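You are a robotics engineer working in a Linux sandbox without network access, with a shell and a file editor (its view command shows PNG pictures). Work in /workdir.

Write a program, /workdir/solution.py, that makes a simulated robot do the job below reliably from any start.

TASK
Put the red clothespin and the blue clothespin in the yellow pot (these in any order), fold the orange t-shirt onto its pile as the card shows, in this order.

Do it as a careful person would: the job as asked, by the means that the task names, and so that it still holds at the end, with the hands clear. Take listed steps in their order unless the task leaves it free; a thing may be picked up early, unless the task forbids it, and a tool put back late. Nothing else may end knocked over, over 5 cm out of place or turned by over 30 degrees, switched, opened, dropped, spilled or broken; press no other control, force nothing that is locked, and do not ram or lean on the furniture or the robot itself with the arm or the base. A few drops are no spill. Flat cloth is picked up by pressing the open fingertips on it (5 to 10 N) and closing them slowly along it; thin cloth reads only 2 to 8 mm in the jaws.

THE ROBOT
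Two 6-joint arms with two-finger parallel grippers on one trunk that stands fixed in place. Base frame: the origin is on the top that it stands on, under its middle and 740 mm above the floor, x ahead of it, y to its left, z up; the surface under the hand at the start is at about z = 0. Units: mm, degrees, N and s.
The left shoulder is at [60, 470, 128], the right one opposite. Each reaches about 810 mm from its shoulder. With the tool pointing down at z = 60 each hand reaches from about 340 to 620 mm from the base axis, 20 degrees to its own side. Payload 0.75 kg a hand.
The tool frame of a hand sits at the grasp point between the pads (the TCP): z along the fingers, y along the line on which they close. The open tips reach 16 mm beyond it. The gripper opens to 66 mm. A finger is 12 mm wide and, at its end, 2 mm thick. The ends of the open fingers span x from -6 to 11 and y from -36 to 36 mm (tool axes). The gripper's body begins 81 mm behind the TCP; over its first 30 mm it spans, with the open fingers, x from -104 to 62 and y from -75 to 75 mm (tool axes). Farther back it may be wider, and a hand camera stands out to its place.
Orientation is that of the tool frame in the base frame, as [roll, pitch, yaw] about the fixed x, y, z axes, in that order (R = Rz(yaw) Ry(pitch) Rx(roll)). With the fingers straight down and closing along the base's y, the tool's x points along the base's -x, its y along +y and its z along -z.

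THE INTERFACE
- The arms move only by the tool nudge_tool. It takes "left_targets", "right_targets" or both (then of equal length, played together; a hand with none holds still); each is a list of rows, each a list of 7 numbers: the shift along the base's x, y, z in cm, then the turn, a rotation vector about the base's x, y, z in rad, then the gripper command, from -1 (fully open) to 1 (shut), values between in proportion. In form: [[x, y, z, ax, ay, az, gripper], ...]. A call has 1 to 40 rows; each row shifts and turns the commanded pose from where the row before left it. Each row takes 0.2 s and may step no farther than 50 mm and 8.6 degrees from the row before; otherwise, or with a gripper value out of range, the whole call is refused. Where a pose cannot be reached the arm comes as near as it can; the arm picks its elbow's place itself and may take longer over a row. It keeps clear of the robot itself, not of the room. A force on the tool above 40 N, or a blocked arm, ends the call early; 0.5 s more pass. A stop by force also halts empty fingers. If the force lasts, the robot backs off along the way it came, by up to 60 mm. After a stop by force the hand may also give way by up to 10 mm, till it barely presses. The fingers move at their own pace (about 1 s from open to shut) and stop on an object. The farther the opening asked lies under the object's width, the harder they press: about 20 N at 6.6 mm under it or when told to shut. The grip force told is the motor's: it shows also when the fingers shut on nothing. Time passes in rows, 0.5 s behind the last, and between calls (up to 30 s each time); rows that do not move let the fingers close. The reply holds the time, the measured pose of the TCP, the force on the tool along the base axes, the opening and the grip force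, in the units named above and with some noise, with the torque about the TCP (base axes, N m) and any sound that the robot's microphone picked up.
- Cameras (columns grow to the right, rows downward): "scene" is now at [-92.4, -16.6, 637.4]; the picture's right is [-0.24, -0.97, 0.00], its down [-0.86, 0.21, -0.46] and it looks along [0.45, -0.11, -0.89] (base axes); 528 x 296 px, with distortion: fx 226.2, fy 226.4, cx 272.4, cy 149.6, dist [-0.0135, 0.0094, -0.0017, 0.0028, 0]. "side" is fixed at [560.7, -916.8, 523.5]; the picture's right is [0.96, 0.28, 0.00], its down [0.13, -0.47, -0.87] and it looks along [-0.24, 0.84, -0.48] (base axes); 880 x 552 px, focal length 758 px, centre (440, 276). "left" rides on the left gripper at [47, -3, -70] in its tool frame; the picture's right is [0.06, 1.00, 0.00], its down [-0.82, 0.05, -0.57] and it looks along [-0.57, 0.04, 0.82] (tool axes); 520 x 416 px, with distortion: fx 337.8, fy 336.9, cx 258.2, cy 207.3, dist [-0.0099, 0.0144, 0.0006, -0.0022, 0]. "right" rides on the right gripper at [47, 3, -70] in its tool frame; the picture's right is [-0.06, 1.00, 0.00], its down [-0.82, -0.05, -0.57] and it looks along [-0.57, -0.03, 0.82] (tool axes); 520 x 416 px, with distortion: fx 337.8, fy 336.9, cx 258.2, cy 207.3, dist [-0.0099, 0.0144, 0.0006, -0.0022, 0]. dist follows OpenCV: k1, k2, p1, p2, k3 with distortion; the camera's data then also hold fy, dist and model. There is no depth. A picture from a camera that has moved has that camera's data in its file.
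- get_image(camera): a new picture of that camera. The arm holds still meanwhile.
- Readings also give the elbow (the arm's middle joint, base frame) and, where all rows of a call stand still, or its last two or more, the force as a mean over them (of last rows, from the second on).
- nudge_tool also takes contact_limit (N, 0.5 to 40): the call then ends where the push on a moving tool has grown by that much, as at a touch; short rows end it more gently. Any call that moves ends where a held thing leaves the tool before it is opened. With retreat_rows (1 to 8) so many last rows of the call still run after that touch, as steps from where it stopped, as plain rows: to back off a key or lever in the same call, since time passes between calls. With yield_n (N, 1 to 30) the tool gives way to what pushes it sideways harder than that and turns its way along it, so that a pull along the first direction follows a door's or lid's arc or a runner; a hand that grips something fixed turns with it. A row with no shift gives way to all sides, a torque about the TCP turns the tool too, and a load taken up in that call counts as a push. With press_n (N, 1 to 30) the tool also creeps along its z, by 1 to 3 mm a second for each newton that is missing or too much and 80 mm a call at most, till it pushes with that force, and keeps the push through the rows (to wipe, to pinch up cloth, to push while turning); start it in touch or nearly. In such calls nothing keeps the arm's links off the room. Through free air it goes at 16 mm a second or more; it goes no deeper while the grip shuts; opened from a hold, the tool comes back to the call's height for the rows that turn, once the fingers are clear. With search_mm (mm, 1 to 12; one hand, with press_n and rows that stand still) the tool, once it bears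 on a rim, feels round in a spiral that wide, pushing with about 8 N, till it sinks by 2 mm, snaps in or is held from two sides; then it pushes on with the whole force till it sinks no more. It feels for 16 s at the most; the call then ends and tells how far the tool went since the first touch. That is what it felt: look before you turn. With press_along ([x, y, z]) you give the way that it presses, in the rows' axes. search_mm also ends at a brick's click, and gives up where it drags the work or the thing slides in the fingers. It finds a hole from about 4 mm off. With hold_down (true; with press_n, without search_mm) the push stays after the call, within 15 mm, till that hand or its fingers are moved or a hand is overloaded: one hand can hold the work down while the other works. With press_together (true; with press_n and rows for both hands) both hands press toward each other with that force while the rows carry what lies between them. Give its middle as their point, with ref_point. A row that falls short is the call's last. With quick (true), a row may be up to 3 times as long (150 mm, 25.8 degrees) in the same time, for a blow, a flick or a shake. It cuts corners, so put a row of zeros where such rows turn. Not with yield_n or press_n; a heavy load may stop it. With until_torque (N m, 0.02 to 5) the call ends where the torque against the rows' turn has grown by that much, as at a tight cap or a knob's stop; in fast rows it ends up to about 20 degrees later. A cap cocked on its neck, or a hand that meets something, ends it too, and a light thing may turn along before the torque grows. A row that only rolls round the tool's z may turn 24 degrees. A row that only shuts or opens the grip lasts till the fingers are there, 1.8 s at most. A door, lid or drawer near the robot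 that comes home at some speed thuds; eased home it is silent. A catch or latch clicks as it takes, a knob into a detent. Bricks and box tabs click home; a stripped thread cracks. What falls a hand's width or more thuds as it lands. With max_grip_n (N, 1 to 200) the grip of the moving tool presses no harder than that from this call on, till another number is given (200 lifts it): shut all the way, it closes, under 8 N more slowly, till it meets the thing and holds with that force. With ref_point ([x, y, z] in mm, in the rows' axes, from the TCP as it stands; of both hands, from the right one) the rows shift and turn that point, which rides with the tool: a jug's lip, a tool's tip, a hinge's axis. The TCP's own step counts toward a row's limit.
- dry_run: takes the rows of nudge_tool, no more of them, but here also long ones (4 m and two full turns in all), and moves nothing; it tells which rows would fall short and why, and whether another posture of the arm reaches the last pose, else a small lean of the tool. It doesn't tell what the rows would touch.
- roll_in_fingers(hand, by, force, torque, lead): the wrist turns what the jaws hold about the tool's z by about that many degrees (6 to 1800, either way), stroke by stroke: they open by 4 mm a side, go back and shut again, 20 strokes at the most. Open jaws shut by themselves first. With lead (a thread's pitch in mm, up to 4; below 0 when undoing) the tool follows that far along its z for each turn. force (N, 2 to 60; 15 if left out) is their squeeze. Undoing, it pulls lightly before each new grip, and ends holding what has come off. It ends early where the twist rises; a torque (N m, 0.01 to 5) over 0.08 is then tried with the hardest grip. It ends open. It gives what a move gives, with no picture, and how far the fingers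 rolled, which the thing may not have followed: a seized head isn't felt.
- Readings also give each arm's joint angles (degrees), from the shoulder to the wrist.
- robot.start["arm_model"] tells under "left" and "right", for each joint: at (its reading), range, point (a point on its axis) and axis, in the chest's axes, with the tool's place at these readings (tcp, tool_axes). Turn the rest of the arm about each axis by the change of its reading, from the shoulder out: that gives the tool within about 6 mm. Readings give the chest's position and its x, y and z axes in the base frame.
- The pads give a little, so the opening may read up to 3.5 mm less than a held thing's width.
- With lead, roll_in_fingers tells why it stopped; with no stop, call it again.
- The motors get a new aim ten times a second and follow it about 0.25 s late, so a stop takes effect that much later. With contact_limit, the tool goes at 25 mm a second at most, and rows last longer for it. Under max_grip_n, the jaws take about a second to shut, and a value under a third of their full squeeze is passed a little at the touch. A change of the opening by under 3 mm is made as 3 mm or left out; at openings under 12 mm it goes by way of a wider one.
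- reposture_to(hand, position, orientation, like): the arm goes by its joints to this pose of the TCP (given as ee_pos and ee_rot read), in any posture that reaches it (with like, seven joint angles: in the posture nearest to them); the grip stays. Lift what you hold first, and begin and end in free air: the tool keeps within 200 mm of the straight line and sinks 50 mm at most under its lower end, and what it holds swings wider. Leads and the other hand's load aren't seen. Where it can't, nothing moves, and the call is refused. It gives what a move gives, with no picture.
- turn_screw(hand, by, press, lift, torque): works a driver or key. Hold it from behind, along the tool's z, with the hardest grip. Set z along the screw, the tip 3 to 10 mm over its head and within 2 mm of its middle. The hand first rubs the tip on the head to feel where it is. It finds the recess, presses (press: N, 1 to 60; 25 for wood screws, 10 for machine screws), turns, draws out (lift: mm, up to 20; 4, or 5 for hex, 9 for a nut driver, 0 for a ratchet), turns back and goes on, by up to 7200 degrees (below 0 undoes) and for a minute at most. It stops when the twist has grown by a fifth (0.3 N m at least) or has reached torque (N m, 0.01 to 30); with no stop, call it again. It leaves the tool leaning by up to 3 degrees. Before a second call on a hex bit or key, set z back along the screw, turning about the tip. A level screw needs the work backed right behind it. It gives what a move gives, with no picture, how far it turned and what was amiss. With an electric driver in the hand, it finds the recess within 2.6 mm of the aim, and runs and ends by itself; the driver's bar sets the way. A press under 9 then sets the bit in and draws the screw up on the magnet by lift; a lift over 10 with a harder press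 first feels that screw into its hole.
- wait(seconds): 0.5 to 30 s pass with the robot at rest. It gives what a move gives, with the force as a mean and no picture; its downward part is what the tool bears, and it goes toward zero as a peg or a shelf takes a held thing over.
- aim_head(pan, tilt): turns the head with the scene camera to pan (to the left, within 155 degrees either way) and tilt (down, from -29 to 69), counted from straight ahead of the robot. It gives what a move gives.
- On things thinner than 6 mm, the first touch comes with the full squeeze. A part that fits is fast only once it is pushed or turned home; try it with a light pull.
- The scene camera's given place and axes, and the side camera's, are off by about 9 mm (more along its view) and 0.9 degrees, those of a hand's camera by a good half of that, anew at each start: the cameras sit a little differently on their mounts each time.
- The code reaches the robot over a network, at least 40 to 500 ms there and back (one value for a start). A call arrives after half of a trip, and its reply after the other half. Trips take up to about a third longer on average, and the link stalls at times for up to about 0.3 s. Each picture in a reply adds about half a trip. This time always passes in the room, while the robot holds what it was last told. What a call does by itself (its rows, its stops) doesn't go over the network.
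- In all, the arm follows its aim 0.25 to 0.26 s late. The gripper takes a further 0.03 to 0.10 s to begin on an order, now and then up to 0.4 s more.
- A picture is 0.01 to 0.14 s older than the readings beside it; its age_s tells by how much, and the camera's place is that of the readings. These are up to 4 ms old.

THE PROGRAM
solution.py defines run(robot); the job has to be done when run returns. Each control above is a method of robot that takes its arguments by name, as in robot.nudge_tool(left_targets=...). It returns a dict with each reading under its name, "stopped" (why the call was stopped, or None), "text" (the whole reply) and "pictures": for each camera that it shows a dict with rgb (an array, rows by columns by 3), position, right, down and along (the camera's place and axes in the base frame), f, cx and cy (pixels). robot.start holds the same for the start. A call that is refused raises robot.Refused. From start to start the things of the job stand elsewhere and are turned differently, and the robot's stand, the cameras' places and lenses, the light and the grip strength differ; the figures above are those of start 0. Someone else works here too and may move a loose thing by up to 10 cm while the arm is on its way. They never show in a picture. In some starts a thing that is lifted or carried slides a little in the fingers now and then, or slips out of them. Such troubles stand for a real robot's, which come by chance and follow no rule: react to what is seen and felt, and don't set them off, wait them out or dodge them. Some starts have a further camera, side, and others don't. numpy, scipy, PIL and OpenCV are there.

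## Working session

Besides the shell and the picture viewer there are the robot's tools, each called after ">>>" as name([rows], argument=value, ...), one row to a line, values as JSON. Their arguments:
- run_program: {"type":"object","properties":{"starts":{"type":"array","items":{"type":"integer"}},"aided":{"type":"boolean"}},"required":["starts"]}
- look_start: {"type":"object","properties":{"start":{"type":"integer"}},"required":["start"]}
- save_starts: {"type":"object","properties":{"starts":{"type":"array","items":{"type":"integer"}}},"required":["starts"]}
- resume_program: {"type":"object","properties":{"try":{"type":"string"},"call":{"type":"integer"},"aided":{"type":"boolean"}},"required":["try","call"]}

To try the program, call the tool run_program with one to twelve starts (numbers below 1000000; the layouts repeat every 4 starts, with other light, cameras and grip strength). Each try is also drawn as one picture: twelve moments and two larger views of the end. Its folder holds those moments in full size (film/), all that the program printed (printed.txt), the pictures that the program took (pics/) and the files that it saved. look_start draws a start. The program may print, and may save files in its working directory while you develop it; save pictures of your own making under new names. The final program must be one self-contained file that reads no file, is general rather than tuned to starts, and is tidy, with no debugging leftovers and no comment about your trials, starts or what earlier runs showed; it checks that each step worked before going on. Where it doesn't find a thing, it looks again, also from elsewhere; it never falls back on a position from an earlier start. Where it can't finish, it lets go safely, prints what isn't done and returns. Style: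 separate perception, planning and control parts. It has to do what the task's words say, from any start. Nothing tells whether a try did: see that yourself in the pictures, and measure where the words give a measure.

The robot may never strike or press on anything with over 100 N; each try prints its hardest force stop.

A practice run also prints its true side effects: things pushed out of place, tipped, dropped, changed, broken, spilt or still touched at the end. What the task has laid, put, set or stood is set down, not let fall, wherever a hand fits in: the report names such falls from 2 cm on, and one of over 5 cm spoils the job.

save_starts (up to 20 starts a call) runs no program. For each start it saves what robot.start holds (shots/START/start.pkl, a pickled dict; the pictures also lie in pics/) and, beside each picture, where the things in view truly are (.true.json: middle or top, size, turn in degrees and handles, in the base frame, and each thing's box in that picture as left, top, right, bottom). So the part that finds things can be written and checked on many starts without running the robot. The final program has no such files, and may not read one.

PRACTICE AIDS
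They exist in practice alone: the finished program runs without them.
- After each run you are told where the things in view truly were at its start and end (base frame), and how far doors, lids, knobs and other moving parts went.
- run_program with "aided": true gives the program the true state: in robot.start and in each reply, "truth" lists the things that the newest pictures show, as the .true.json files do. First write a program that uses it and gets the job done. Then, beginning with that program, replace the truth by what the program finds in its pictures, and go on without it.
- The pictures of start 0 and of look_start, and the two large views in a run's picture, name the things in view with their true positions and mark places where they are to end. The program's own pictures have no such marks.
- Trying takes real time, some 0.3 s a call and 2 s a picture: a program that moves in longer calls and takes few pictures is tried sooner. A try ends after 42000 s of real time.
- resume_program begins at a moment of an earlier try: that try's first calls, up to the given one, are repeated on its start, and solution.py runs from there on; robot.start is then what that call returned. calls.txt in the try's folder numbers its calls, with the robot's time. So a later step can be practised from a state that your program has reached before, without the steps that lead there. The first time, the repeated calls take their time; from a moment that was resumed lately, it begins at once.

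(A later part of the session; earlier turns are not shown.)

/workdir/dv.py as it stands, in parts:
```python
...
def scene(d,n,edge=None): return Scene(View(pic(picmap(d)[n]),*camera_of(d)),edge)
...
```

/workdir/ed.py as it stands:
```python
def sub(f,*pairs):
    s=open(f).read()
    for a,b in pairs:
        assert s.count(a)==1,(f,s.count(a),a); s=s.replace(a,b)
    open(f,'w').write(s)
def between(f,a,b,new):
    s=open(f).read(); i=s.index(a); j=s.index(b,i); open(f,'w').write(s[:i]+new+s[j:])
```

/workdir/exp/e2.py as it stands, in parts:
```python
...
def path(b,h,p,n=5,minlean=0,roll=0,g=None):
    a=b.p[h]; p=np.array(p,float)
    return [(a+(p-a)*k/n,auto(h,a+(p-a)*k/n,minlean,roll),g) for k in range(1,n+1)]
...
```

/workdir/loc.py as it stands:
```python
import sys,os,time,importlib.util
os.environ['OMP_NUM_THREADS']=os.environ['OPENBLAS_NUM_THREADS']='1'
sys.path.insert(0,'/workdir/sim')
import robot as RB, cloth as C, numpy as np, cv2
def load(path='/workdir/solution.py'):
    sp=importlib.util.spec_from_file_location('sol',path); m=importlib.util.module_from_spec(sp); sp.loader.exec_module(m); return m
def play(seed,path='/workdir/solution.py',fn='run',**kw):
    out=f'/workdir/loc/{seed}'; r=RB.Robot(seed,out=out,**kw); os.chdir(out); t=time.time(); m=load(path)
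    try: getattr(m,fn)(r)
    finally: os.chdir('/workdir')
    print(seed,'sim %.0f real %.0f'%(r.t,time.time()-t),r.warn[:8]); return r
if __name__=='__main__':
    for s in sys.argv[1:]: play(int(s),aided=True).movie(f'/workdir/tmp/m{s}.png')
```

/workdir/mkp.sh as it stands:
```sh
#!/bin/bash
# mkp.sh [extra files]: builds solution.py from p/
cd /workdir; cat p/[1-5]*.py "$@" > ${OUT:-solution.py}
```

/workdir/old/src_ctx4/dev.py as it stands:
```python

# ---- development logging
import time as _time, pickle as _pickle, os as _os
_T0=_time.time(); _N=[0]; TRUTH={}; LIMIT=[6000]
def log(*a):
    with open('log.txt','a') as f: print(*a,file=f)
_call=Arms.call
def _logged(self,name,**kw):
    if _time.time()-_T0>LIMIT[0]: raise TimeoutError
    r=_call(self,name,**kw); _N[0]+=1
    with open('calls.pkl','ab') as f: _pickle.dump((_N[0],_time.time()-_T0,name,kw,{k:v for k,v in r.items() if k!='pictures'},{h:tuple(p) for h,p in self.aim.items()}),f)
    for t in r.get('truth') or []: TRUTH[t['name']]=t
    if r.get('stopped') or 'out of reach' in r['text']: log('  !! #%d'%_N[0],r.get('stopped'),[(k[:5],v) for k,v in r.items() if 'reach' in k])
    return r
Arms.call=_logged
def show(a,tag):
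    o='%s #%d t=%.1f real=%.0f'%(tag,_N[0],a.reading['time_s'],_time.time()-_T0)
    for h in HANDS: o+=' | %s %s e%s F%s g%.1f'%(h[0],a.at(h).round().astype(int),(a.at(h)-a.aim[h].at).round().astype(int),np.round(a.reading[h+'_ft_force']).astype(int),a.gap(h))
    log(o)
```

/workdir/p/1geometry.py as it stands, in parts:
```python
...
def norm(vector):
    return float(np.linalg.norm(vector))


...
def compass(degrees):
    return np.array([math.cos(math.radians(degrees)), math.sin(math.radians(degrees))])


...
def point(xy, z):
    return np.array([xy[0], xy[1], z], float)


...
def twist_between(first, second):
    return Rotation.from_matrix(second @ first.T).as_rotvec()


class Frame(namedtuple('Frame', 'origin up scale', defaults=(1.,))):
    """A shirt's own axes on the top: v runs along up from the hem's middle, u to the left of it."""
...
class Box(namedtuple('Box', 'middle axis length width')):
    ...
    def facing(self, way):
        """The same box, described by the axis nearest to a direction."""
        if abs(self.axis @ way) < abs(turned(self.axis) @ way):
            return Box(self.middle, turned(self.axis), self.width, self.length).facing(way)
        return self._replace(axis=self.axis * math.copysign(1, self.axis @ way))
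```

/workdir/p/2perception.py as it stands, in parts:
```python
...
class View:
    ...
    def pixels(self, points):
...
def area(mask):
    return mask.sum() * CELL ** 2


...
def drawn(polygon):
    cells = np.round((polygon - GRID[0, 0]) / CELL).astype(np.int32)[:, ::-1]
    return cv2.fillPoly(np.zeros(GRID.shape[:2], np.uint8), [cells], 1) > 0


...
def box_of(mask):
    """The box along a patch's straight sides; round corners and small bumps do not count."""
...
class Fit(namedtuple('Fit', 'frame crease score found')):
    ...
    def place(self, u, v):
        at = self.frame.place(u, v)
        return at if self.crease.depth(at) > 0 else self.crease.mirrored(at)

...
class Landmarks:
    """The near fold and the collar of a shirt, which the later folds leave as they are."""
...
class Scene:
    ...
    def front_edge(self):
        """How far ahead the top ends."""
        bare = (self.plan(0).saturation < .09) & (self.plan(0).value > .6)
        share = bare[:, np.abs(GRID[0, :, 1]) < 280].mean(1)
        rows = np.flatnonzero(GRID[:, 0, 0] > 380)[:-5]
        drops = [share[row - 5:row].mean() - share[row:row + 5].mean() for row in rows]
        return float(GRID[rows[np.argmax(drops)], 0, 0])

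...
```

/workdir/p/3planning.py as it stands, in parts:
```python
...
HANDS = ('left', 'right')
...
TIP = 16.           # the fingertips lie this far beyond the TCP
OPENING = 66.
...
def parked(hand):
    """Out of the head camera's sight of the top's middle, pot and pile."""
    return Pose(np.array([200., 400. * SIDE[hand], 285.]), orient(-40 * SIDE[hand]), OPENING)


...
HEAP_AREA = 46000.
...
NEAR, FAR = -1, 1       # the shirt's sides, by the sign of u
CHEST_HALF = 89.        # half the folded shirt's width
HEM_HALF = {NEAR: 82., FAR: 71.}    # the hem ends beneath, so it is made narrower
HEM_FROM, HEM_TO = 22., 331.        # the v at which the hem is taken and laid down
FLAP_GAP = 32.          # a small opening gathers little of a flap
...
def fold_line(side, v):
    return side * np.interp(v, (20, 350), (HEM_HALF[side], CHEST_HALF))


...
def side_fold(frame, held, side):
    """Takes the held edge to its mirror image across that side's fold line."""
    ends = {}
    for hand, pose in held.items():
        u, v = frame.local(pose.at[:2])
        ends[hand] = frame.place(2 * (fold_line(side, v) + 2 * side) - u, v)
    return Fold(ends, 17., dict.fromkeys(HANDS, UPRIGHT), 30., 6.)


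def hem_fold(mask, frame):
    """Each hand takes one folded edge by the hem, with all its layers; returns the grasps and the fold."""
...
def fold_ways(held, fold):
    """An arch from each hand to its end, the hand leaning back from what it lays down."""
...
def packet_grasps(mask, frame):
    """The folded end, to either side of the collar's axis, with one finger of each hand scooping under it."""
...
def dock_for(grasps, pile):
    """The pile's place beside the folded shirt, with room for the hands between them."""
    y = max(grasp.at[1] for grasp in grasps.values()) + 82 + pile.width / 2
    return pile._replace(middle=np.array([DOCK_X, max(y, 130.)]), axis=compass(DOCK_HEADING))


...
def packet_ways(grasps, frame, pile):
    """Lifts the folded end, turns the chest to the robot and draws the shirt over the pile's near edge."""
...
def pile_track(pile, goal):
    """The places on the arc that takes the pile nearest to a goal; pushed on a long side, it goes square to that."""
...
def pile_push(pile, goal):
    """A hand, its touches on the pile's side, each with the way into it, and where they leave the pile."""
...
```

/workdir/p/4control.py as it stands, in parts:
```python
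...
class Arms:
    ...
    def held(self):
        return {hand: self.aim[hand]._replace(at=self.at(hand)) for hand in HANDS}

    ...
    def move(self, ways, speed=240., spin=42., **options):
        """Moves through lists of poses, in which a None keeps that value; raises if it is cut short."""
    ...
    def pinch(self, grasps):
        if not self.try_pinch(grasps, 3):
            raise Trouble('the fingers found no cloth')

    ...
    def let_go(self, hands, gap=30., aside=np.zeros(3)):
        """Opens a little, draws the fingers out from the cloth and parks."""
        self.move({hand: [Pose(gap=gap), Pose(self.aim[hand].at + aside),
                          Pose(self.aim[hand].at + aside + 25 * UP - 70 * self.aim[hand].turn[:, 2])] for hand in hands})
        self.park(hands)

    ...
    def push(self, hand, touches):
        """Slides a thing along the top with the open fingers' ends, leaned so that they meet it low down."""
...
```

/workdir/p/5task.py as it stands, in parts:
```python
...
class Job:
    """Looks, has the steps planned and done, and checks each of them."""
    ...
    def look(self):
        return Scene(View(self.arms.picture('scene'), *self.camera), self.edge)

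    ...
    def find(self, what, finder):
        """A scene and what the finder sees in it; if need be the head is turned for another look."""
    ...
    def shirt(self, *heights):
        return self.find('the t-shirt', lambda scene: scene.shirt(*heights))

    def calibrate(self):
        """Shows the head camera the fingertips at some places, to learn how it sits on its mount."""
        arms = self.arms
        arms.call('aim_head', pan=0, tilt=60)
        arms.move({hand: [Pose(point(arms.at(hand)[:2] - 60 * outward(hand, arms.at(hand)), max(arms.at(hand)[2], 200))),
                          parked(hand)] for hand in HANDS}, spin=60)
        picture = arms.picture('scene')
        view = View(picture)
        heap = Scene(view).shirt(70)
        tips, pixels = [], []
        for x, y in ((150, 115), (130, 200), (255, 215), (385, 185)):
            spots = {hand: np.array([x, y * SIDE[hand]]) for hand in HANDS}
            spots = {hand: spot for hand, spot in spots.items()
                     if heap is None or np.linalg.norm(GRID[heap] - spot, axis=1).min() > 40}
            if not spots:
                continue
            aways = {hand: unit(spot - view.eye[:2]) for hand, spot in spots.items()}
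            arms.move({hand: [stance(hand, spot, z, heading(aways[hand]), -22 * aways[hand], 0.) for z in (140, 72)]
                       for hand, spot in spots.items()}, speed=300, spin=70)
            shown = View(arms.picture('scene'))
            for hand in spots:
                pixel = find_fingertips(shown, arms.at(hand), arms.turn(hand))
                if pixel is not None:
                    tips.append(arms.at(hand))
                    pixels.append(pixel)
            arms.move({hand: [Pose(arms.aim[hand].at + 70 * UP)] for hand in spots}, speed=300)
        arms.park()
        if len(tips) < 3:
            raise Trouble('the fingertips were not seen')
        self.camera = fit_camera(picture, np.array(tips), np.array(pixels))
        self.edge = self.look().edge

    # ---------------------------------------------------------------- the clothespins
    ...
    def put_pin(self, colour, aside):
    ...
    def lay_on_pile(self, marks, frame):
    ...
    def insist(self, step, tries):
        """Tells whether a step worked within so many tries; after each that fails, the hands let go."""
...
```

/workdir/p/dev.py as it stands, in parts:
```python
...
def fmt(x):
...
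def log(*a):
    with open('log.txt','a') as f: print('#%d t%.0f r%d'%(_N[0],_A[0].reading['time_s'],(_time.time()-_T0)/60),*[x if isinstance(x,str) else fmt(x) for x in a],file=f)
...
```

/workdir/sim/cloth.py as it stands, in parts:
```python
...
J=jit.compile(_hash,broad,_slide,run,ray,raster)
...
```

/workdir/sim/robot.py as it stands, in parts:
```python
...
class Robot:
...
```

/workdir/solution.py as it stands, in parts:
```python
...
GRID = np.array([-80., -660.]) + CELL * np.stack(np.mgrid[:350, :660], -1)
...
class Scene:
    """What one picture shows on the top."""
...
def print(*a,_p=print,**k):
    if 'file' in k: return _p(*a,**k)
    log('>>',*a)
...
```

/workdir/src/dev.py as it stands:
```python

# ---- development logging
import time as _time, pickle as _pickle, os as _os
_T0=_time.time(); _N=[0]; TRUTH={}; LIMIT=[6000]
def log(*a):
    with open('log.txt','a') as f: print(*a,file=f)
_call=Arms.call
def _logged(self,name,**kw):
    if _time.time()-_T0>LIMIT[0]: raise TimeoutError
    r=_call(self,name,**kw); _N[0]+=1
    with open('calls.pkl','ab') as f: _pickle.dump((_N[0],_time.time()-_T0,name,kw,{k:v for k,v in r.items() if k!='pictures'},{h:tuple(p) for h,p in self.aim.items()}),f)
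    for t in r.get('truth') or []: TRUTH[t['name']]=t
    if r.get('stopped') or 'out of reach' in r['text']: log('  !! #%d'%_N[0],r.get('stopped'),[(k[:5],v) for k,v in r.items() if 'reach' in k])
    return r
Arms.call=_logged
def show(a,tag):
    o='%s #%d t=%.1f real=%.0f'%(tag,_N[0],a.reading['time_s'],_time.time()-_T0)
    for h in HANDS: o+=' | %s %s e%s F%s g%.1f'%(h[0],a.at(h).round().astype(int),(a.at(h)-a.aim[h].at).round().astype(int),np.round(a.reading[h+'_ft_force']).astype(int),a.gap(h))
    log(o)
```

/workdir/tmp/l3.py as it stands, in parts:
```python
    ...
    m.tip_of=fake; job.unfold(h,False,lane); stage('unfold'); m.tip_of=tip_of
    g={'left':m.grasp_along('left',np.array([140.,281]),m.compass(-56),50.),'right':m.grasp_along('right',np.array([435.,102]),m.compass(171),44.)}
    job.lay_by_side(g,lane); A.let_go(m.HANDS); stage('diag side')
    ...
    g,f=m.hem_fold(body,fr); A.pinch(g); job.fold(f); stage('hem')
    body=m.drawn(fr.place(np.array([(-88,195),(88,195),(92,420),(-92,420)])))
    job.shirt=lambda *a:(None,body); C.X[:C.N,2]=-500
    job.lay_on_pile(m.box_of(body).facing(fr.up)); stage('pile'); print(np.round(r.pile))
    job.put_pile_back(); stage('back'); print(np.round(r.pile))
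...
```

View /workdir/tmp/a.png

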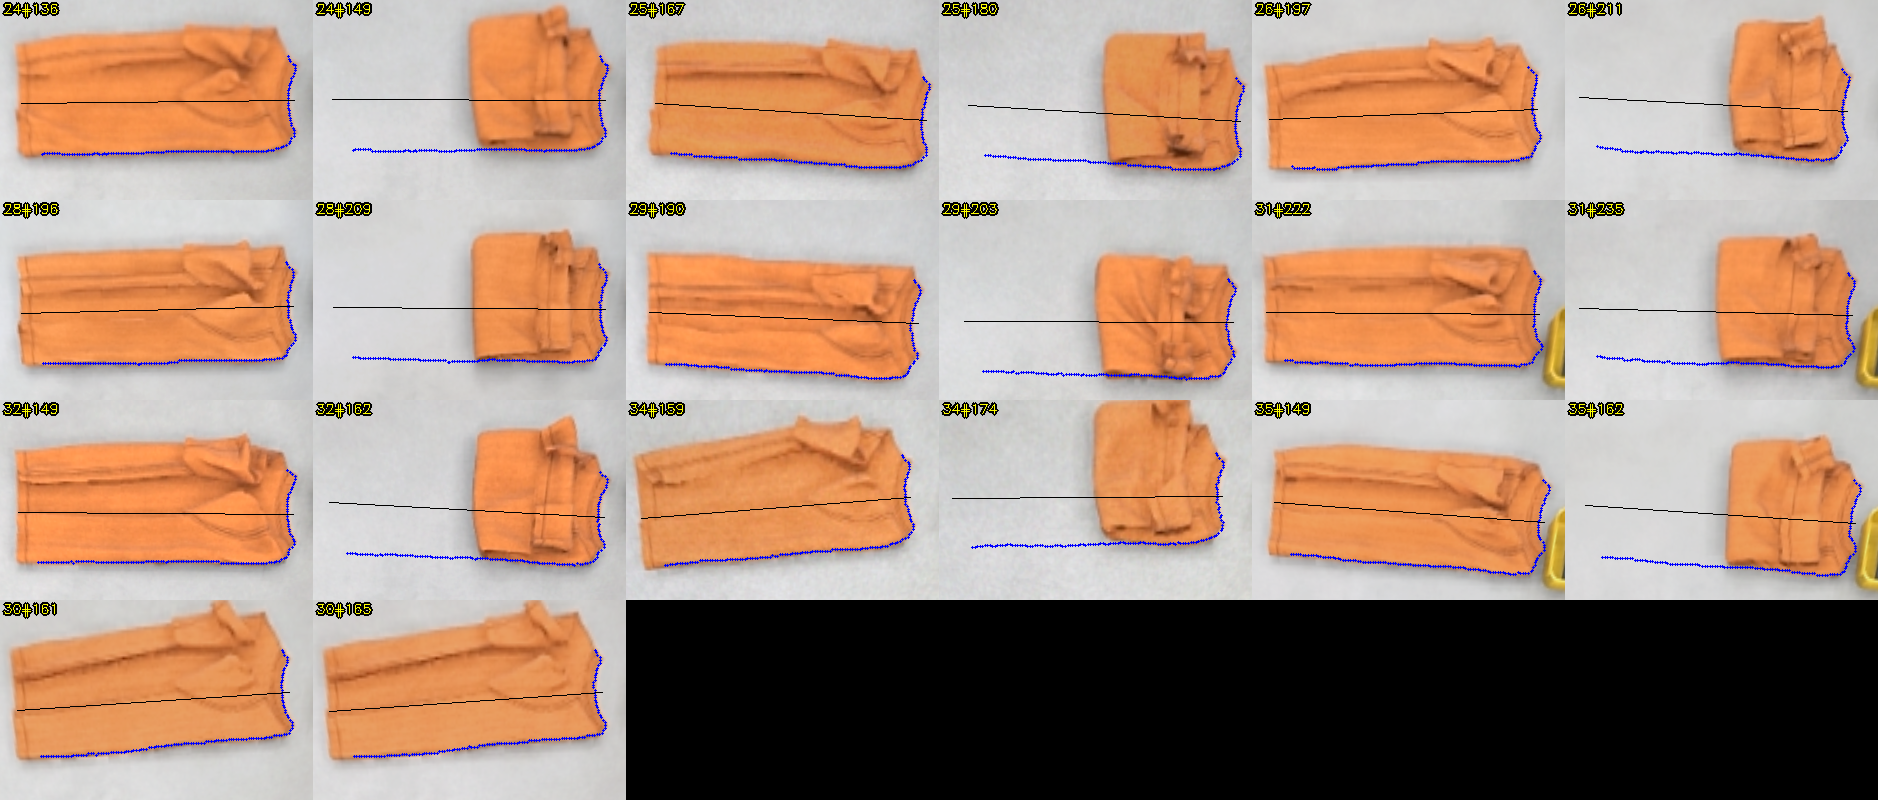

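```bash
cd /workdir; sed -i "s/^    print(st,round(F.score).*/    print(st,'near',strip_misses(M[0],F.frame)[-1][[0,4,7,10,14]].round(),'after',sm[-1][[0,7,14]].round(),'%.3f'%F.frame.scale)/" tmp/t1.py; ./py tmp/t1.py; grep -h -A2 'wrinkles' runs/022_start{24,25,26,28,29,31,32,34,35}/log.txt | grep 'L[23][0-9] ' | cut -c1-120
python3 - <<'E'
from ed import *
sub('tmp/l3.py',("m.compass(-56),50.)","m.compass(-56),50.,0)"),("m.compass(171),44.)","m.compass(171),44.,0)"),
("    job.lay_on_pile(m.box_of(body).facing(fr.up)); stage","    m.Landmarks.track=lambda s,k,f,v=0:f; job.lay_on_pile(m.Landmarks(body,fr),fr); stage"),("(-88,195),(88,195)","(-88,222),(88,222)"))
E
./py tmp/l3.py 0 1 2 3 2>&1 | cut -c1-330
```

```text
24 near [ 6.  5.  7. 11. 10.] after [ 5.  9. 10.] 1.027
25 near [ 7.  7. 10. 10. 10.] after [ 5. 10. 10.] 1.024
26 near [ 5.  6.  9. 10. 11.] after [ 4.  8. 10.] 1.009
28 near [4. 4. 4. 8. 8.] after [2. 3. 7.] 1.024
29 near [4. 2. 1. 3. 1.] after [5. 2. 1.] 1.013
31 near [ 6.  4.  5. 10.  9.] after [ 6.  6. 10.] 1.028
32 near [ 6. 10. 11. 14. 14.] after [ 7. 11. 15.] 1.035
34 near [ 7.  9. 11. 14. 14.] after [ 7. 10. 14.] 1.015
35 near [3. 3. 4. 6. 7.] after [2. 5. 6.] 1.020
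30 near [ 9.  9. 13. 19. 23.] after [10. 13. 22.] 1.029
#119 t169 r40 let go l [234,190,17] e[-3,6,-6] L30 g1.7 | r [262,-147,17] e[-4,-2,-7] L30 g2.3
#150 t240 r58 let go l [219,183,16] e[-6,4,-7] L30 g2.1 | r [223,-168,17] e[-7,-2,-7] L30 g2.2
#181 t270 r69 let go l [198,188,16] e[-4,3,-6] L30 g2.5 | r [233,-162,16] e[-4,-2,-6] L30 g2.6
#179 t260 r48 let go l [195,188,16] e[-5,5,-5] L30 g2.0 | r [238,-167,16] e[0,-8,-6] L30 g2.0
#173 t271 r72 let go l [211,180,17] e[-5,4,-6] L30 g2.1 | r [210,-163,16] e[-6,-3,-8] L30 g2.1
#205 t339 r98 let go l [204,188,17] e[-6,4,-5] L30 g2.2 | r [237,-159,17] e[-5,-2,-5] L30 g2.5
#133 t208 r49 let go l [204,186,16] e[-5,4,-8] L30 g2.9 | r [233,-165,16] e[-4,-5,-9] L30 g2.2
#143 t222 r52 let go l [192,196,13] e[-2,3,-4] L29 g2.3 | r [269,-150,16] e[-5,-2,-8] L30 g2.7
#132 t179 r42 let go l [225,183,17] e[-4,3,-5] L30 g2.0 | r [218,-173,17] e[-4,-6,-5] L30 g2.2
Traceback (most recent call last):
  File "/workdir/tmp/l3.py", line 8, in <module>
    job=m.Job(r); job.calibrate(); job.pile=job.find('pile',m.Scene.pile)[1]
                  ~~~~~~~~~~~~~^^
  File "/workdir/solution.py", line 1217, in calibrate
    raise Trouble('the fingertips were not seen')
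sol.Trouble: the fingertips were not seen
```

```bash
cd /workdir; python3 - <<'E'
from ed import *
sub('p/3planning.py',("HEM_HALF = {NEAR: 82., FAR: 71.}    # the hem ends beneath, so it is made narrower\n","HEM_HALF = {NEAR: 79., FAR: 71.}    # the hem ends beneath, so it is made narrower\nSPARE = {NEAR: 11., FAR: 3.}        # by how much a fold comes to lie within the line aimed at\n"),
("fold_line(side, v) + 2 * side)","fold_line(side, v) + SPARE[side] * side)"))
sub('tmp/l3.py',("    job=m.Job(r); job.calibrate()","    m.find_fingertips=lambda v,at,R:v.pixels(at); job=m.Job(r); job.calibrate()"))
E
./mkp.sh p/dev.py; ./py tmp/l3.py 0 1 2 3 2>&1 | cut -c1-430; grep -h 'push\|pile\|!!' loc/3/log.txt | tail -20 | cut -c1-200
```

```text
Traceback (most recent call last):
  File "/workdir/tmp/l3.py", line 8, in <module>
    m.find_fingertips=lambda v,at,R:v.pixels(at); job=m.Job(r); job.calibrate(); job.pile=job.find('pile',m.Scene.pile)[1]
                                                                ~~~~~~~~~~~~~^^
  File "/workdir/solution.py", line 1218, in calibrate
    raise Trouble('the fingertips were not seen')
sol.Trouble: the fingertips were not seen
#67 t122 r0 pile box([335,454] 3 235x195) ()
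#72 t135 r0 push (left [349,557] [0,-1] [-40,-292])
#73 t135 r0 pile box([297,169] 3 235x195) ()
#80 t155 r0 on pile box([297,169] 3 235x195) beyond 289
#81 t155 r0 pile box([297,169] 3 235x195) ()
#86 t166 r0 push (right [283,66] [0,1] [14,104])
#87 t166 r0 pile box([309,269] 3 235x195) ()
#92 t175 r0 push (left [295,166] [0,1] [25,185])
#93 t175 r0 pile box([333,450] 3 235x195) ()
```

```bash
cd /workdir; cat loc.py | head -30; cat > tmp/t2.py <<'E'
import sys,os; sys.path.insert(0,'/workdir')
import loc,numpy as np
import robot as RB, cloth as C
out=f'/workdir/loc/0'; r=RB.Robot(0,out=out,aided=True,state=(205,-10,-90,False),noise=0.3); os.chdir(out)
m=loc.load('/workdir/solution.py'); C.J.run=lambda n:None
print(type(m))
def f(v,at,R): print(at); return v.pixels(at)
m.find_fingertips=f; job=m.Job(r)
sh=m.Scene.shirt
def g(s,*h):
    x=sh(s,*h); print(m.GRID[x].min(0),m.GRID[x].max(0)); return x
m.Scene.shirt=g
job.calibrate()
E
./py tmp/t2.py
```

```text
import sys,os,time,importlib.util
os.environ['OMP_NUM_THREADS']=os.environ['OPENBLAS_NUM_THREADS']='1'
sys.path.insert(0,'/workdir/sim')
import robot as RB, cloth as C, numpy as np, cv2
def load(path='/workdir/solution.py'):
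    sp=importlib.util.spec_from_file_location('sol',path); m=importlib.util.module_from_spec(sp); sp.loader.exec_module(m); return m
def play(seed,path='/workdir/solution.py',fn='run',**kw):
    out=f'/workdir/loc/{seed}'; r=RB.Robot(seed,out=out,**kw); os.chdir(out); t=time.time(); m=load(path)
    try: getattr(m,fn)(r)
    finally: os.chdir('/workdir')
    print(seed,'sim %.0f real %.0f'%(r.t,time.time()-t),r.warn[:8]); return r
if __name__=='__main__':
    for s in sys.argv[1:]: play(int(s),aided=True).movie(f'/workdir/tmp/m{s}.png')
<class 'module'>
[  -8. -198.] [390. 182.]
[385.01989813 185.01314732  72.2649018 ]
[ 385.01989813 -185.01314732   72.2649018 ]Traceback (most recent call last):
  File "/workdir/tmp/t2.py", line 13, in <module>
    job.calibrate()
    ~~~~~~~~~~~~~^^
  File "/workdir/solution.py", line 1218, in calibrate
    raise Trouble('the fingertips were not seen')
sol.Trouble: the fingertips were not seen
```

```bash
cd /workdir; python3 - <<'E'
from ed import *
sub('p/5task.py',("        heap = Scene(view).shirt(70)\n","        scene = Scene(view)\n        heap, self.edge = scene.shirt(70), scene.edge\n"),
("if heap is None or np.linalg.norm(GRID[heap] - spot, axis=1).min() > 40}","if heap is None or area(heap) > HEAP_AREA or np.linalg.norm(GRID[heap] - spot, axis=1).min() > 40}"),
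("        self.edge = self.look().edge\n","        self.edge = self.look().front_edge()\n"))
E
./mkp.sh p/dev.py; ./py tmp/l3.py 0 1 2 3 2>&1 | cut -c1-430; grep -h 'push\|pile\|!!' loc/3/log.txt | tail -12 | cut -c1-200
```

```text
0 cal t22 []
0 unfold t71 []
0 diag side t93 []
0 side t108 []
[array([-101.,   21.]), array([-133.,  357.])]
0 near t114 []
0 far t128 []
0 hem t145 [(130.2, 'hands collide'), (142.2, 'hands collide')]
0 pile t180 [(161.9, 'hands collide'), (162.1, 'hands collide'), (162.3, 'hands collide'), (165.8, 'left body hits table'), (165.8, 'hands collide')]
[287. 153.  88.]
0 back t203 []
[295. 397.  88.]
1 cal t21 []
1 unfold t69 []
1 diag side t91 []
1 side t106 []
[array([-105.,   17.]), array([-137.,  355.])]
1 near t112 []
1 far t125 []
1 hem t142 [(127.2, 'hands collide'), (139.0, 'hands collide')]
1 pile t176 [(158.1, 'hands collide'), (158.3, 'hands collide'), (158.5, 'hands collide')]
[242. 152.  73.]
1 back t199 []
[320. 404.  73.]
2 cal t19 []
2 unfold t65 []
2 diag side t85 []
2 side t100 []
[array([-107.,   20.]), array([-139.,  357.])]
2 near t105 []
2 far t117 []
2 hem t133 [(119.7, 'hands collide'), (130.9, 'hands collide')]
2 pile t166 [(148.9, 'hands collide'), (149.1, 'hands collide'), (149.3, 'hands collide'), (152.4, 'left body hits table'), (152.4, 'hands collide')]
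[327. 148.  82.]
2 back t187 []
[364. 411.  82.]
3 cal t17 []
3 unfold t60 []
3 diag side t80 []
3 side t94 []
[array([-106.,   13.]), array([-140.,  350.])]
3 near t99 []
3 far t110 []
3 hem t126 [(112.7, 'hands collide'), (123.5, 'hands collide')]
3 pile t158 [(141.2, 'hands collide'), (141.4, 'hands collide'), (141.6, 'hands collide'), (144.5, 'left body hits table'), (144.5, 'hands collide')]
[336. 132.  93.]
3 back t178 []
[317. 442.  93.]
#72 t126 r0 pile box([334,445] 3 233x193) ()
#77 t139 r0 push left [329,546] -87 [327,240] -107
#78 t139 r0 pile box([339,128] 3 233x193) ()
#84 t158 r0 on pile (50 254 2) box([209,-126] 0 183x200) box([345,128] 3 233x193) T[[360,202],[50,201],[-42,-113],[453,-113],[206,-214]] open 1.00 top -500
#85 t158 r0 pile box([339,128] 3 233x193) ()
#90 t168 r0 push right [344,27] 93 [336,166] 92
#91 t168 r0 pile box([329,258] 3 233x193) ()
#96 t178 r0 push left [335,157] 93 [324,345] 91
#97 t178 r0 pile box([318,435] 3 233x193) ()
```

```bash
cd /workdir; cat > exp/dry.py <<'E'

class Ghost(Arms):
    def __init__(s): s.aim={h:parked(h) for h in HANDS}; s.trail=[]; s.reading=_A[0].reading
    def at(s,h): return s.aim[h].at
    def turn(s,h): return s.aim[h].turn
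    def gap(s,h): return 3. if s.aim[h].gap==0 else s.aim[h].gap
    def picture(s,c): return None
    def play(s,poses,options):
        for p in poses:
            if 'press_n' in options: p={h:q._replace(at=point(q.at[:2],8)) for h,q in p.items()}
            s.aim={**s.aim,**p}; s.trail.append(s.aim)
def dry(arms,name,g):
    T=[g.trail[int(i)] for i in np.linspace(0,len(g.trail)-1,min(40,len(g.trail)))]; tg={}
    for h in HANDS:
        tr=[arms.aim[h]]+[p[h] for p in T]
        tg[h+'_targets']=[[*((n.at-o.at-TIP*(n.turn-o.turn)[:,2])/10).tolist(),*twist_between(o.turn,n.turn).tolist(),float(np.clip(1-2*n.gap/OPENING,-1,1))] for o,n in zip(tr,tr[1:])]
    try: t=arms.robot.dry_run(**tg)['text']
    except Exception as e: t=str(e)
    log('DRY',name,t.replace('\n',' | ')[:900])
    import re
    for k in sorted(set(map(int,re.findall(r'row (\d+)',t))))[:4]: log('   row',k,[T[k-1][h].at for h in HANDS])
def rehearse(job):
    for x,y,a in ((254,197,-88),(275,215,-86),(240,200,-93)):
        fr=Frame(np.array([x,y],float),compass(a),1.024); g=Ghost()
        body=drawn(fr.place(np.array([(-80,0),(70,0),(89,420),(-89,420)])))
        gr,f=hem_fold(body,fr); g.pinch(gr); g.move(fold_ways(g.held(),f),speed=140); g.let_go(HANDS,16.,point(18*fr.up,14)); dry(job.arms,'hem %d'%x,g)
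        body=drawn(fr.place(np.array([(-85,225),(85,225),(89,420),(-89,420)]))); g=Ghost(); gr=packet_grasps(body,fr)
        home=job.find('p',Scene.pile)[1]; dock=pile_track(home,dock_for(gr,home))[-1]
        g.pinch(gr); g.move(packet_ways(gr,fr,dock),speed=150); g.let_go(HANDS,22.,point(30*dock.axis,8)); dry(job.arms,'lay %d '%x+fmt(dock),g)
    p=home
    for goal in (dock,home,home):
        g=Ghost(); h,t,p=pile_push(p,goal); g.push(h,t); dry(job.arms,'push '+fmt(p),g)
def snap(*a): pass
def run(robot):
    job=Job(robot); job.insist(job.calibrate,2)
    for c,a in (('blue',16),('red',-16)): job.insist(lambda:job.put_pin(c,a),4)
    rehearse(job)
E
./mkp.sh p/dev.py exp/dry.py
```

```text
(no output)
```

>>> run_program(starts=[36,37,38,39,40,41,42,43], aided=true)

```text
start 36: the program ran to its end; ended at 58 s after 71 calls; force stops 0; side effects: none; picture: runs/023_start36/film.png
truly, at the start (base frame, mm): red clothespin middle [393.0, -392.0, 9.0], turned 75.0 degrees; yellow pot top [259.0, -334.0, 4.0], turned 101.0 degrees; blue clothespin middle [389.0, -339.0, 9.0], turned 91.0 degrees; orange t-shirt middle [283.0, -14.0, 33.0], its own corners (two of the hem, then the upper outer ends) [[362.0, -7.0, 1.0], [290.0, -19.0, 1.0], [232.0, 85.0, 1.0], [337.0, -90.0, 1.0]], the middle of its top edge [197.0, 9.0, 5.0], 20% lying open; folded green t-shirt middle [298.0, 400.0, 31.0], turned 88.0 degrees; folded blue t-shirt middle [288.0, 399.0, 10.0], turned 85.0 degrees; pot middle [259.0, -334.0, 20.0], turned 101.0 degrees
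truly, at the end (base frame, mm): red clothespin middle [251.0, -348.0, 13.0], turned 100.0 degrees; yellow pot top [258.0, -335.0, 4.0], turned 101.0 degrees; blue clothespin middle [250.0, -320.0, 13.0], turned 98.0 degrees; orange t-shirt middle [283.0, -14.0, 33.0], its own corners (two of the hem, then the upper outer ends) [[362.0, -7.0, 1.0], [290.0, -19.0, 1.0], [232.0, 85.0, 1.0], [337.0, -90.0, 1.0]], the middle of its top edge [197.0, 9.0, 5.0], 20% lying open; folded green t-shirt middle [298.0, 400.0, 31.0], turned 88.0 degrees; pot middle [258.0, -335.0, 20.0], turned 101.0 degrees; folded blue t-shirt middle [288.0, 399.0, 10.0], turned 85.0 degrees

start 37: the program ran to its end; ended at 68 s after 71 calls; force stops 0; side effects: none; picture: runs/023_start37/film.png
truly, at the start (base frame, mm): red clothespin middle [408.0, -382.0, 9.0], turned 75.0 degrees; yellow pot top [251.0, -377.0, 4.0], turned 71.0 degrees; blue clothespin middle [385.0, -325.0, 9.0], turned 90.0 degrees; orange t-shirt middle [284.0, -12.0, 34.0], its own corners (two of the hem, then the upper outer ends) [[278.0, -53.0, 1.0], [258.0, -3.0, 2.0], [277.0, 103.0, 1.0], [343.0, -50.0, 1.0]], the middle of its top edge [276.0, 24.0, 44.0], 18% lying open; folded green t-shirt middle [318.0, 414.0, 31.0], turned 73.0 degrees; pot middle [251.0, -377.0, 20.0], turned 71.0 degrees; folded blue t-shirt middle [308.0, 412.0, 10.0], turned 70.0 degrees
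truly, at the end (base frame, mm): red clothespin middle [232.0, -389.0, 13.0], turned 70.0 degrees; yellow pot top [250.0, -377.0, 4.0], turned 70.0 degrees; blue clothespin middle [253.0, -364.0, 13.0], turned 68.0 degrees; orange t-shirt middle [284.0, -12.0, 34.0], its own corners (two of the hem, then the upper outer ends) [[278.0, -53.0, 1.0], [258.0, -3.0, 2.0], [277.0, 103.0, 1.0], [343.0, -50.0, 1.0]], the middle of its top edge [276.0, 24.0, 44.0], 18% lying open; pot middle [250.0, -377.0, 20.0], turned 70.0 degrees; folded green t-shirt middle [318.0, 414.0, 31.0], turned 73.0 degrees; folded blue t-shirt middle [308.0, 412.0, 10.0], turned 70.0 degrees

start 38: the program ran to its end; ended at 72 s after 70 calls; force stops 0; side effects: none; picture: runs/023_start38/film.png
truly, at the start (base frame, mm): red clothespin middle [404.0, -373.0, 9.0], turned 99.0 degrees; yellow pot top [251.0, -357.0, 4.0], turned 81.0 degrees; blue clothespin middle [386.0, -312.0, 9.0], turned 82.0 degrees; orange t-shirt middle [287.0, 14.0, 33.0], its own corners (two of the hem, then the upper outer ends) [[208.0, 7.0, 1.0], [280.0, 19.0, 1.0], [338.0, -85.0, 1.0], [233.0, 90.0, 1.0]], the middle of its top edge [373.0, -9.0, 5.0], 20% lying open; pot middle [251.0, -357.0, 20.0], turned 81.0 degrees; cartridge tray middle [215.0, -400.0, -183.0], turned 90.0 degrees
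truly, at the end (base frame, mm): red clothespin middle [236.0, -363.0, 13.0], turned 88.0 degrees; yellow pot top [249.0, -357.0, 4.0], turned 80.0 degrees; blue clothespin middle [246.0, -334.0, 13.0], turned 87.0 degrees; orange t-shirt middle [287.0, 14.0, 33.0], its own corners (two of the hem, then the upper outer ends) [[208.0, 7.0, 1.0], [280.0, 19.0, 1.0], [338.0, -85.0, 1.0], [233.0, 90.0, 1.0]], the middle of its top edge [373.0, -9.0, 5.0], 20% lying open; pot middle [249.0, -357.0, 20.0], turned 80.0 degrees; folded green t-shirt middle [369.0, 414.0, 31.0], turned 82.0 degrees; folded blue t-shirt middle [359.0, 417.0, 10.0], turned 79.0 degrees

start 39: the program ran to its end; ended at 85 s after 71 calls; force stops 0; side effects: none; picture: runs/023_start39/film.png
truly, at the start (base frame, mm): red clothespin middle [345.0, -358.0, 9.0], turned 103.0 degrees; yellow pot top [180.0, -294.0, 4.0], turned 83.0 degrees; blue clothespin middle [332.0, -272.0, 9.0], turned 76.0 degrees; orange t-shirt middle [236.0, 61.0, 34.0], its own corners (two of the hem, then the upper outer ends) [[242.0, 103.0, 1.0], [262.0, 53.0, 2.0], [243.0, -53.0, 1.0], [177.0, 99.0, 1.0]], the middle of its top edge [244.0, 26.0, 44.0], 18% lying open; folded green t-shirt middle [334.0, 453.0, 31.0], turned 93.0 degrees; folded blue t-shirt middle [324.0, 448.0, 10.0], turned 90.0 degrees; pot middle [180.0, -294.0, 20.0], turned 83.0 degrees; pink tank middle [200.0, 412.0, -156.0], turned 90.0 degrees
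truly, at the end (base frame, mm): red clothespin middle [179.0, -312.0, 13.0], turned 84.0 degrees; yellow pot top [180.0, -294.0, 4.0], turned 83.0 degrees; blue clothespin middle [178.0, -279.0, 13.0], turned 85.0 degrees; orange t-shirt middle [236.0, 61.0, 34.0], its own corners (two of the hem, then the upper outer ends) [[242.0, 103.0, 1.0], [262.0, 53.0, 2.0], [243.0, -53.0, 1.0], [177.0, 99.0, 1.0]], the middle of its top edge [244.0, 26.0, 44.0], 18% lying open; pot middle [180.0, -294.0, 20.0], turned 83.0 degrees; folded green t-shirt middle [334.0, 453.0, 31.0], turned 93.0 degrees; folded blue t-shirt middle [324.0, 448.0, 10.0], turned 90.0 degrees

start 40: the program ran to its end; ended at 77 s after 71 calls; force stops 0; side effects: none; picture: runs/023_start40/film.png
truly, at the start (base frame, mm): red clothespin middle [393.0, -392.0, 9.0], turned 75.0 degrees; yellow pot top [259.0, -334.0, 4.0], turned 101.0 degrees; blue clothespin middle [389.0, -338.0, 9.0], turned 91.0 degrees; orange t-shirt middle [283.0, -14.0, 33.0], its own corners (two of the hem, then the upper outer ends) [[362.0, -7.0, 1.0], [290.0, -19.0, 1.0], [232.0, 85.0, 1.0], [337.0, -90.0, 1.0]], the middle of its top edge [197.0, 9.0, 5.0], 20% lying open; folded green t-shirt middle [298.0, 400.0, 31.0], turned 88.0 degrees; folded blue t-shirt middle [288.0, 399.0, 10.0], turned 85.0 degrees; pot middle [259.0, -334.0, 20.0], turned 101.0 degrees
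truly, at the end (base frame, mm): red clothespin middle [255.0, -351.0, 13.0], turned 99.0 degrees; yellow pot top [259.0, -334.0, 4.0], turned 101.0 degrees; blue clothespin middle [248.0, -319.0, 13.0], turned 100.0 degrees; orange t-shirt middle [283.0, -14.0, 33.0], its own corners (two of the hem, then the upper outer ends) [[362.0, -7.0, 1.0], [290.0, -19.0, 1.0], [232.0, 85.0, 1.0], [337.0, -90.0, 1.0]], the middle of its top edge [197.0, 9.0, 5.0], 20% lying open; folded green t-shirt middle [298.0, 400.0, 31.0], turned 88.0 degrees; pot middle [259.0, -334.0, 20.0], turned 101.0 degrees; folded blue t-shirt middle [288.0, 399.0, 10.0], turned 85.0 degrees

start 41: the program ran to its end; ended at 69 s after 71 calls; force stops 0; side effects: none; picture: runs/023_start41/film.png
truly, at the start (base frame, mm): red clothespin middle [408.0, -382.0, 9.0], turned 75.0 degrees; yellow pot top [251.0, -377.0, 4.0], turned 71.0 degrees; blue clothespin middle [385.0, -325.0, 9.0], turned 90.0 degrees; orange t-shirt middle [284.0, -12.0, 34.0], its own corners (two of the hem, then the upper outer ends) [[278.0, -53.0, 1.0], [258.0, -3.0, 2.0], [277.0, 103.0, 1.0], [343.0, -50.0, 1.0]], the middle of its top edge [276.0, 24.0, 44.0], 18% lying open; folded green t-shirt middle [318.0, 414.0, 31.0], turned 73.0 degrees; folded blue t-shirt middle [308.0, 412.0, 10.0], turned 70.0 degrees; pot middle [251.0, -377.0, 20.0], turned 71.0 degrees; mesh strainer middle [300.0, -485.0, -175.0], turned 90.0 degrees; mesh strainer middle [300.0, -430.0, -175.0], turned 90.0 degrees; inlet cap middle [300.0, -375.0, -175.0], turned 90.0 degrees
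truly, at the end (base frame, mm): red clothespin middle [243.0, -394.0, 13.0], turned 68.0 degrees; yellow pot top [251.0, -377.0, 4.0], turned 71.0 degrees; blue clothespin middle [254.0, -365.0, 13.0], turned 67.0 degrees; orange t-shirt middle [284.0, -12.0, 34.0], its own corners (two of the hem, then the upper outer ends) [[278.0, -53.0, 1.0], [258.0, -3.0, 2.0], [277.0, 103.0, 1.0], [343.0, -50.0, 1.0]], the middle of its top edge [276.0, 24.0, 44.0], 18% lying open; pot middle [251.0, -377.0, 20.0], turned 71.0 degrees; folded green t-shirt middle [318.0, 414.0, 31.0], turned 73.0 degrees; folded blue t-shirt middle [308.0, 412.0, 10.0], turned 70.0 degrees

start 42: the program ran to its end; ended at 173 s after 166 calls; force stops 0; side effects: none; picture: runs/023_start42/film.png
truly, at the start (base frame, mm): red clothespin middle [404.0, -373.0, 9.0], turned 99.0 degrees; yellow pot top [251.0, -357.0, 4.0], turned 81.0 degrees; blue clothespin middle [386.0, -312.0, 9.0], turned 82.0 degrees; orange t-shirt middle [287.0, 14.0, 33.0], its own corners (two of the hem, then the upper outer ends) [[208.0, 7.0, 1.0], [280.0, 19.0, 1.0], [338.0, -85.0, 1.0], [233.0, 90.0, 1.0]], the middle of its top edge [373.0, -9.0, 5.0], 20% lying open; folded green t-shirt middle [369.0, 414.0, 31.0], turned 82.0 degrees; folded blue t-shirt middle [359.0, 417.0, 10.0], turned 79.0 degrees; pot middle [251.0, -357.0, 20.0], turned 81.0 degrees
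truly, at the end (base frame, mm): red clothespin middle [236.0, -365.0, 13.0], turned 90.0 degrees; yellow pot top [249.0, -356.0, 4.0], turned 80.0 degrees; blue clothespin middle [386.0, -309.0, 9.0], turned 80.0 degrees; orange t-shirt middle [287.0, 14.0, 33.0], its own corners (two of the hem, then the upper outer ends) [[208.0, 7.0, 1.0], [280.0, 19.0, 1.0], [338.0, -85.0, 1.0], [233.0, 90.0, 1.0]], the middle of its top edge [373.0, -9.0, 5.0], 20% lying open; pot middle [249.0, -356.0, 20.0], turned 80.0 degrees; folded green t-shirt middle [369.0, 414.0, 31.0], turned 82.0 degrees; folded blue t-shirt middle [359.0, 417.0, 10.0], turned 79.0 degrees

start 43: the program ran to its end; ended at 101 s after 118 calls; force stops 0; side effects: none; picture: runs/023_start43/film.png
truly, at the start (base frame, mm): red clothespin middle [345.0, -358.0, 9.0], turned 103.0 degrees; yellow pot top [180.0, -294.0, 4.0], turned 83.0 degrees; blue clothespin middle [332.0, -272.0, 9.0], turned 76.0 degrees; orange t-shirt middle [236.0, 61.0, 34.0], its own corners (two of the hem, then the upper outer ends) [[242.0, 103.0, 1.0], [262.0, 53.0, 2.0], [243.0, -53.0, 1.0], [177.0, 99.0, 1.0]], the middle of its top edge [244.0, 26.0, 44.0], 18% lying open; folded green t-shirt middle [334.0, 453.0, 31.0], turned 93.0 degrees; folded blue t-shirt middle [324.0, 448.0, 10.0], turned 90.0 degrees; pot middle [180.0, -294.0, 20.0], turned 83.0 degrees
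truly, at the end (base frame, mm): red clothespin middle [166.0, -310.0, 13.0], turned 83.0 degrees; yellow pot top [180.0, -294.0, 4.0], turned 83.0 degrees; blue clothespin middle [171.0, -278.0, 13.0], turned 86.0 degrees; orange t-shirt middle [236.0, 61.0, 34.0], its own corners (two of the hem, then the upper outer ends) [[242.0, 103.0, 1.0], [262.0, 53.0, 2.0], [243.0, -53.0, 1.0], [177.0, 99.0, 1.0]], the middle of its top edge [244.0, 26.0, 44.0], 18% lying open; pot middle [180.0, -294.0, 20.0], turned 83.0 degrees; folded green t-shirt middle [334.0, 453.0, 31.0], turned 93.0 degrees; folded blue t-shirt middle [324.0, 448.0, 10.0], turned 90.0 degrees
```

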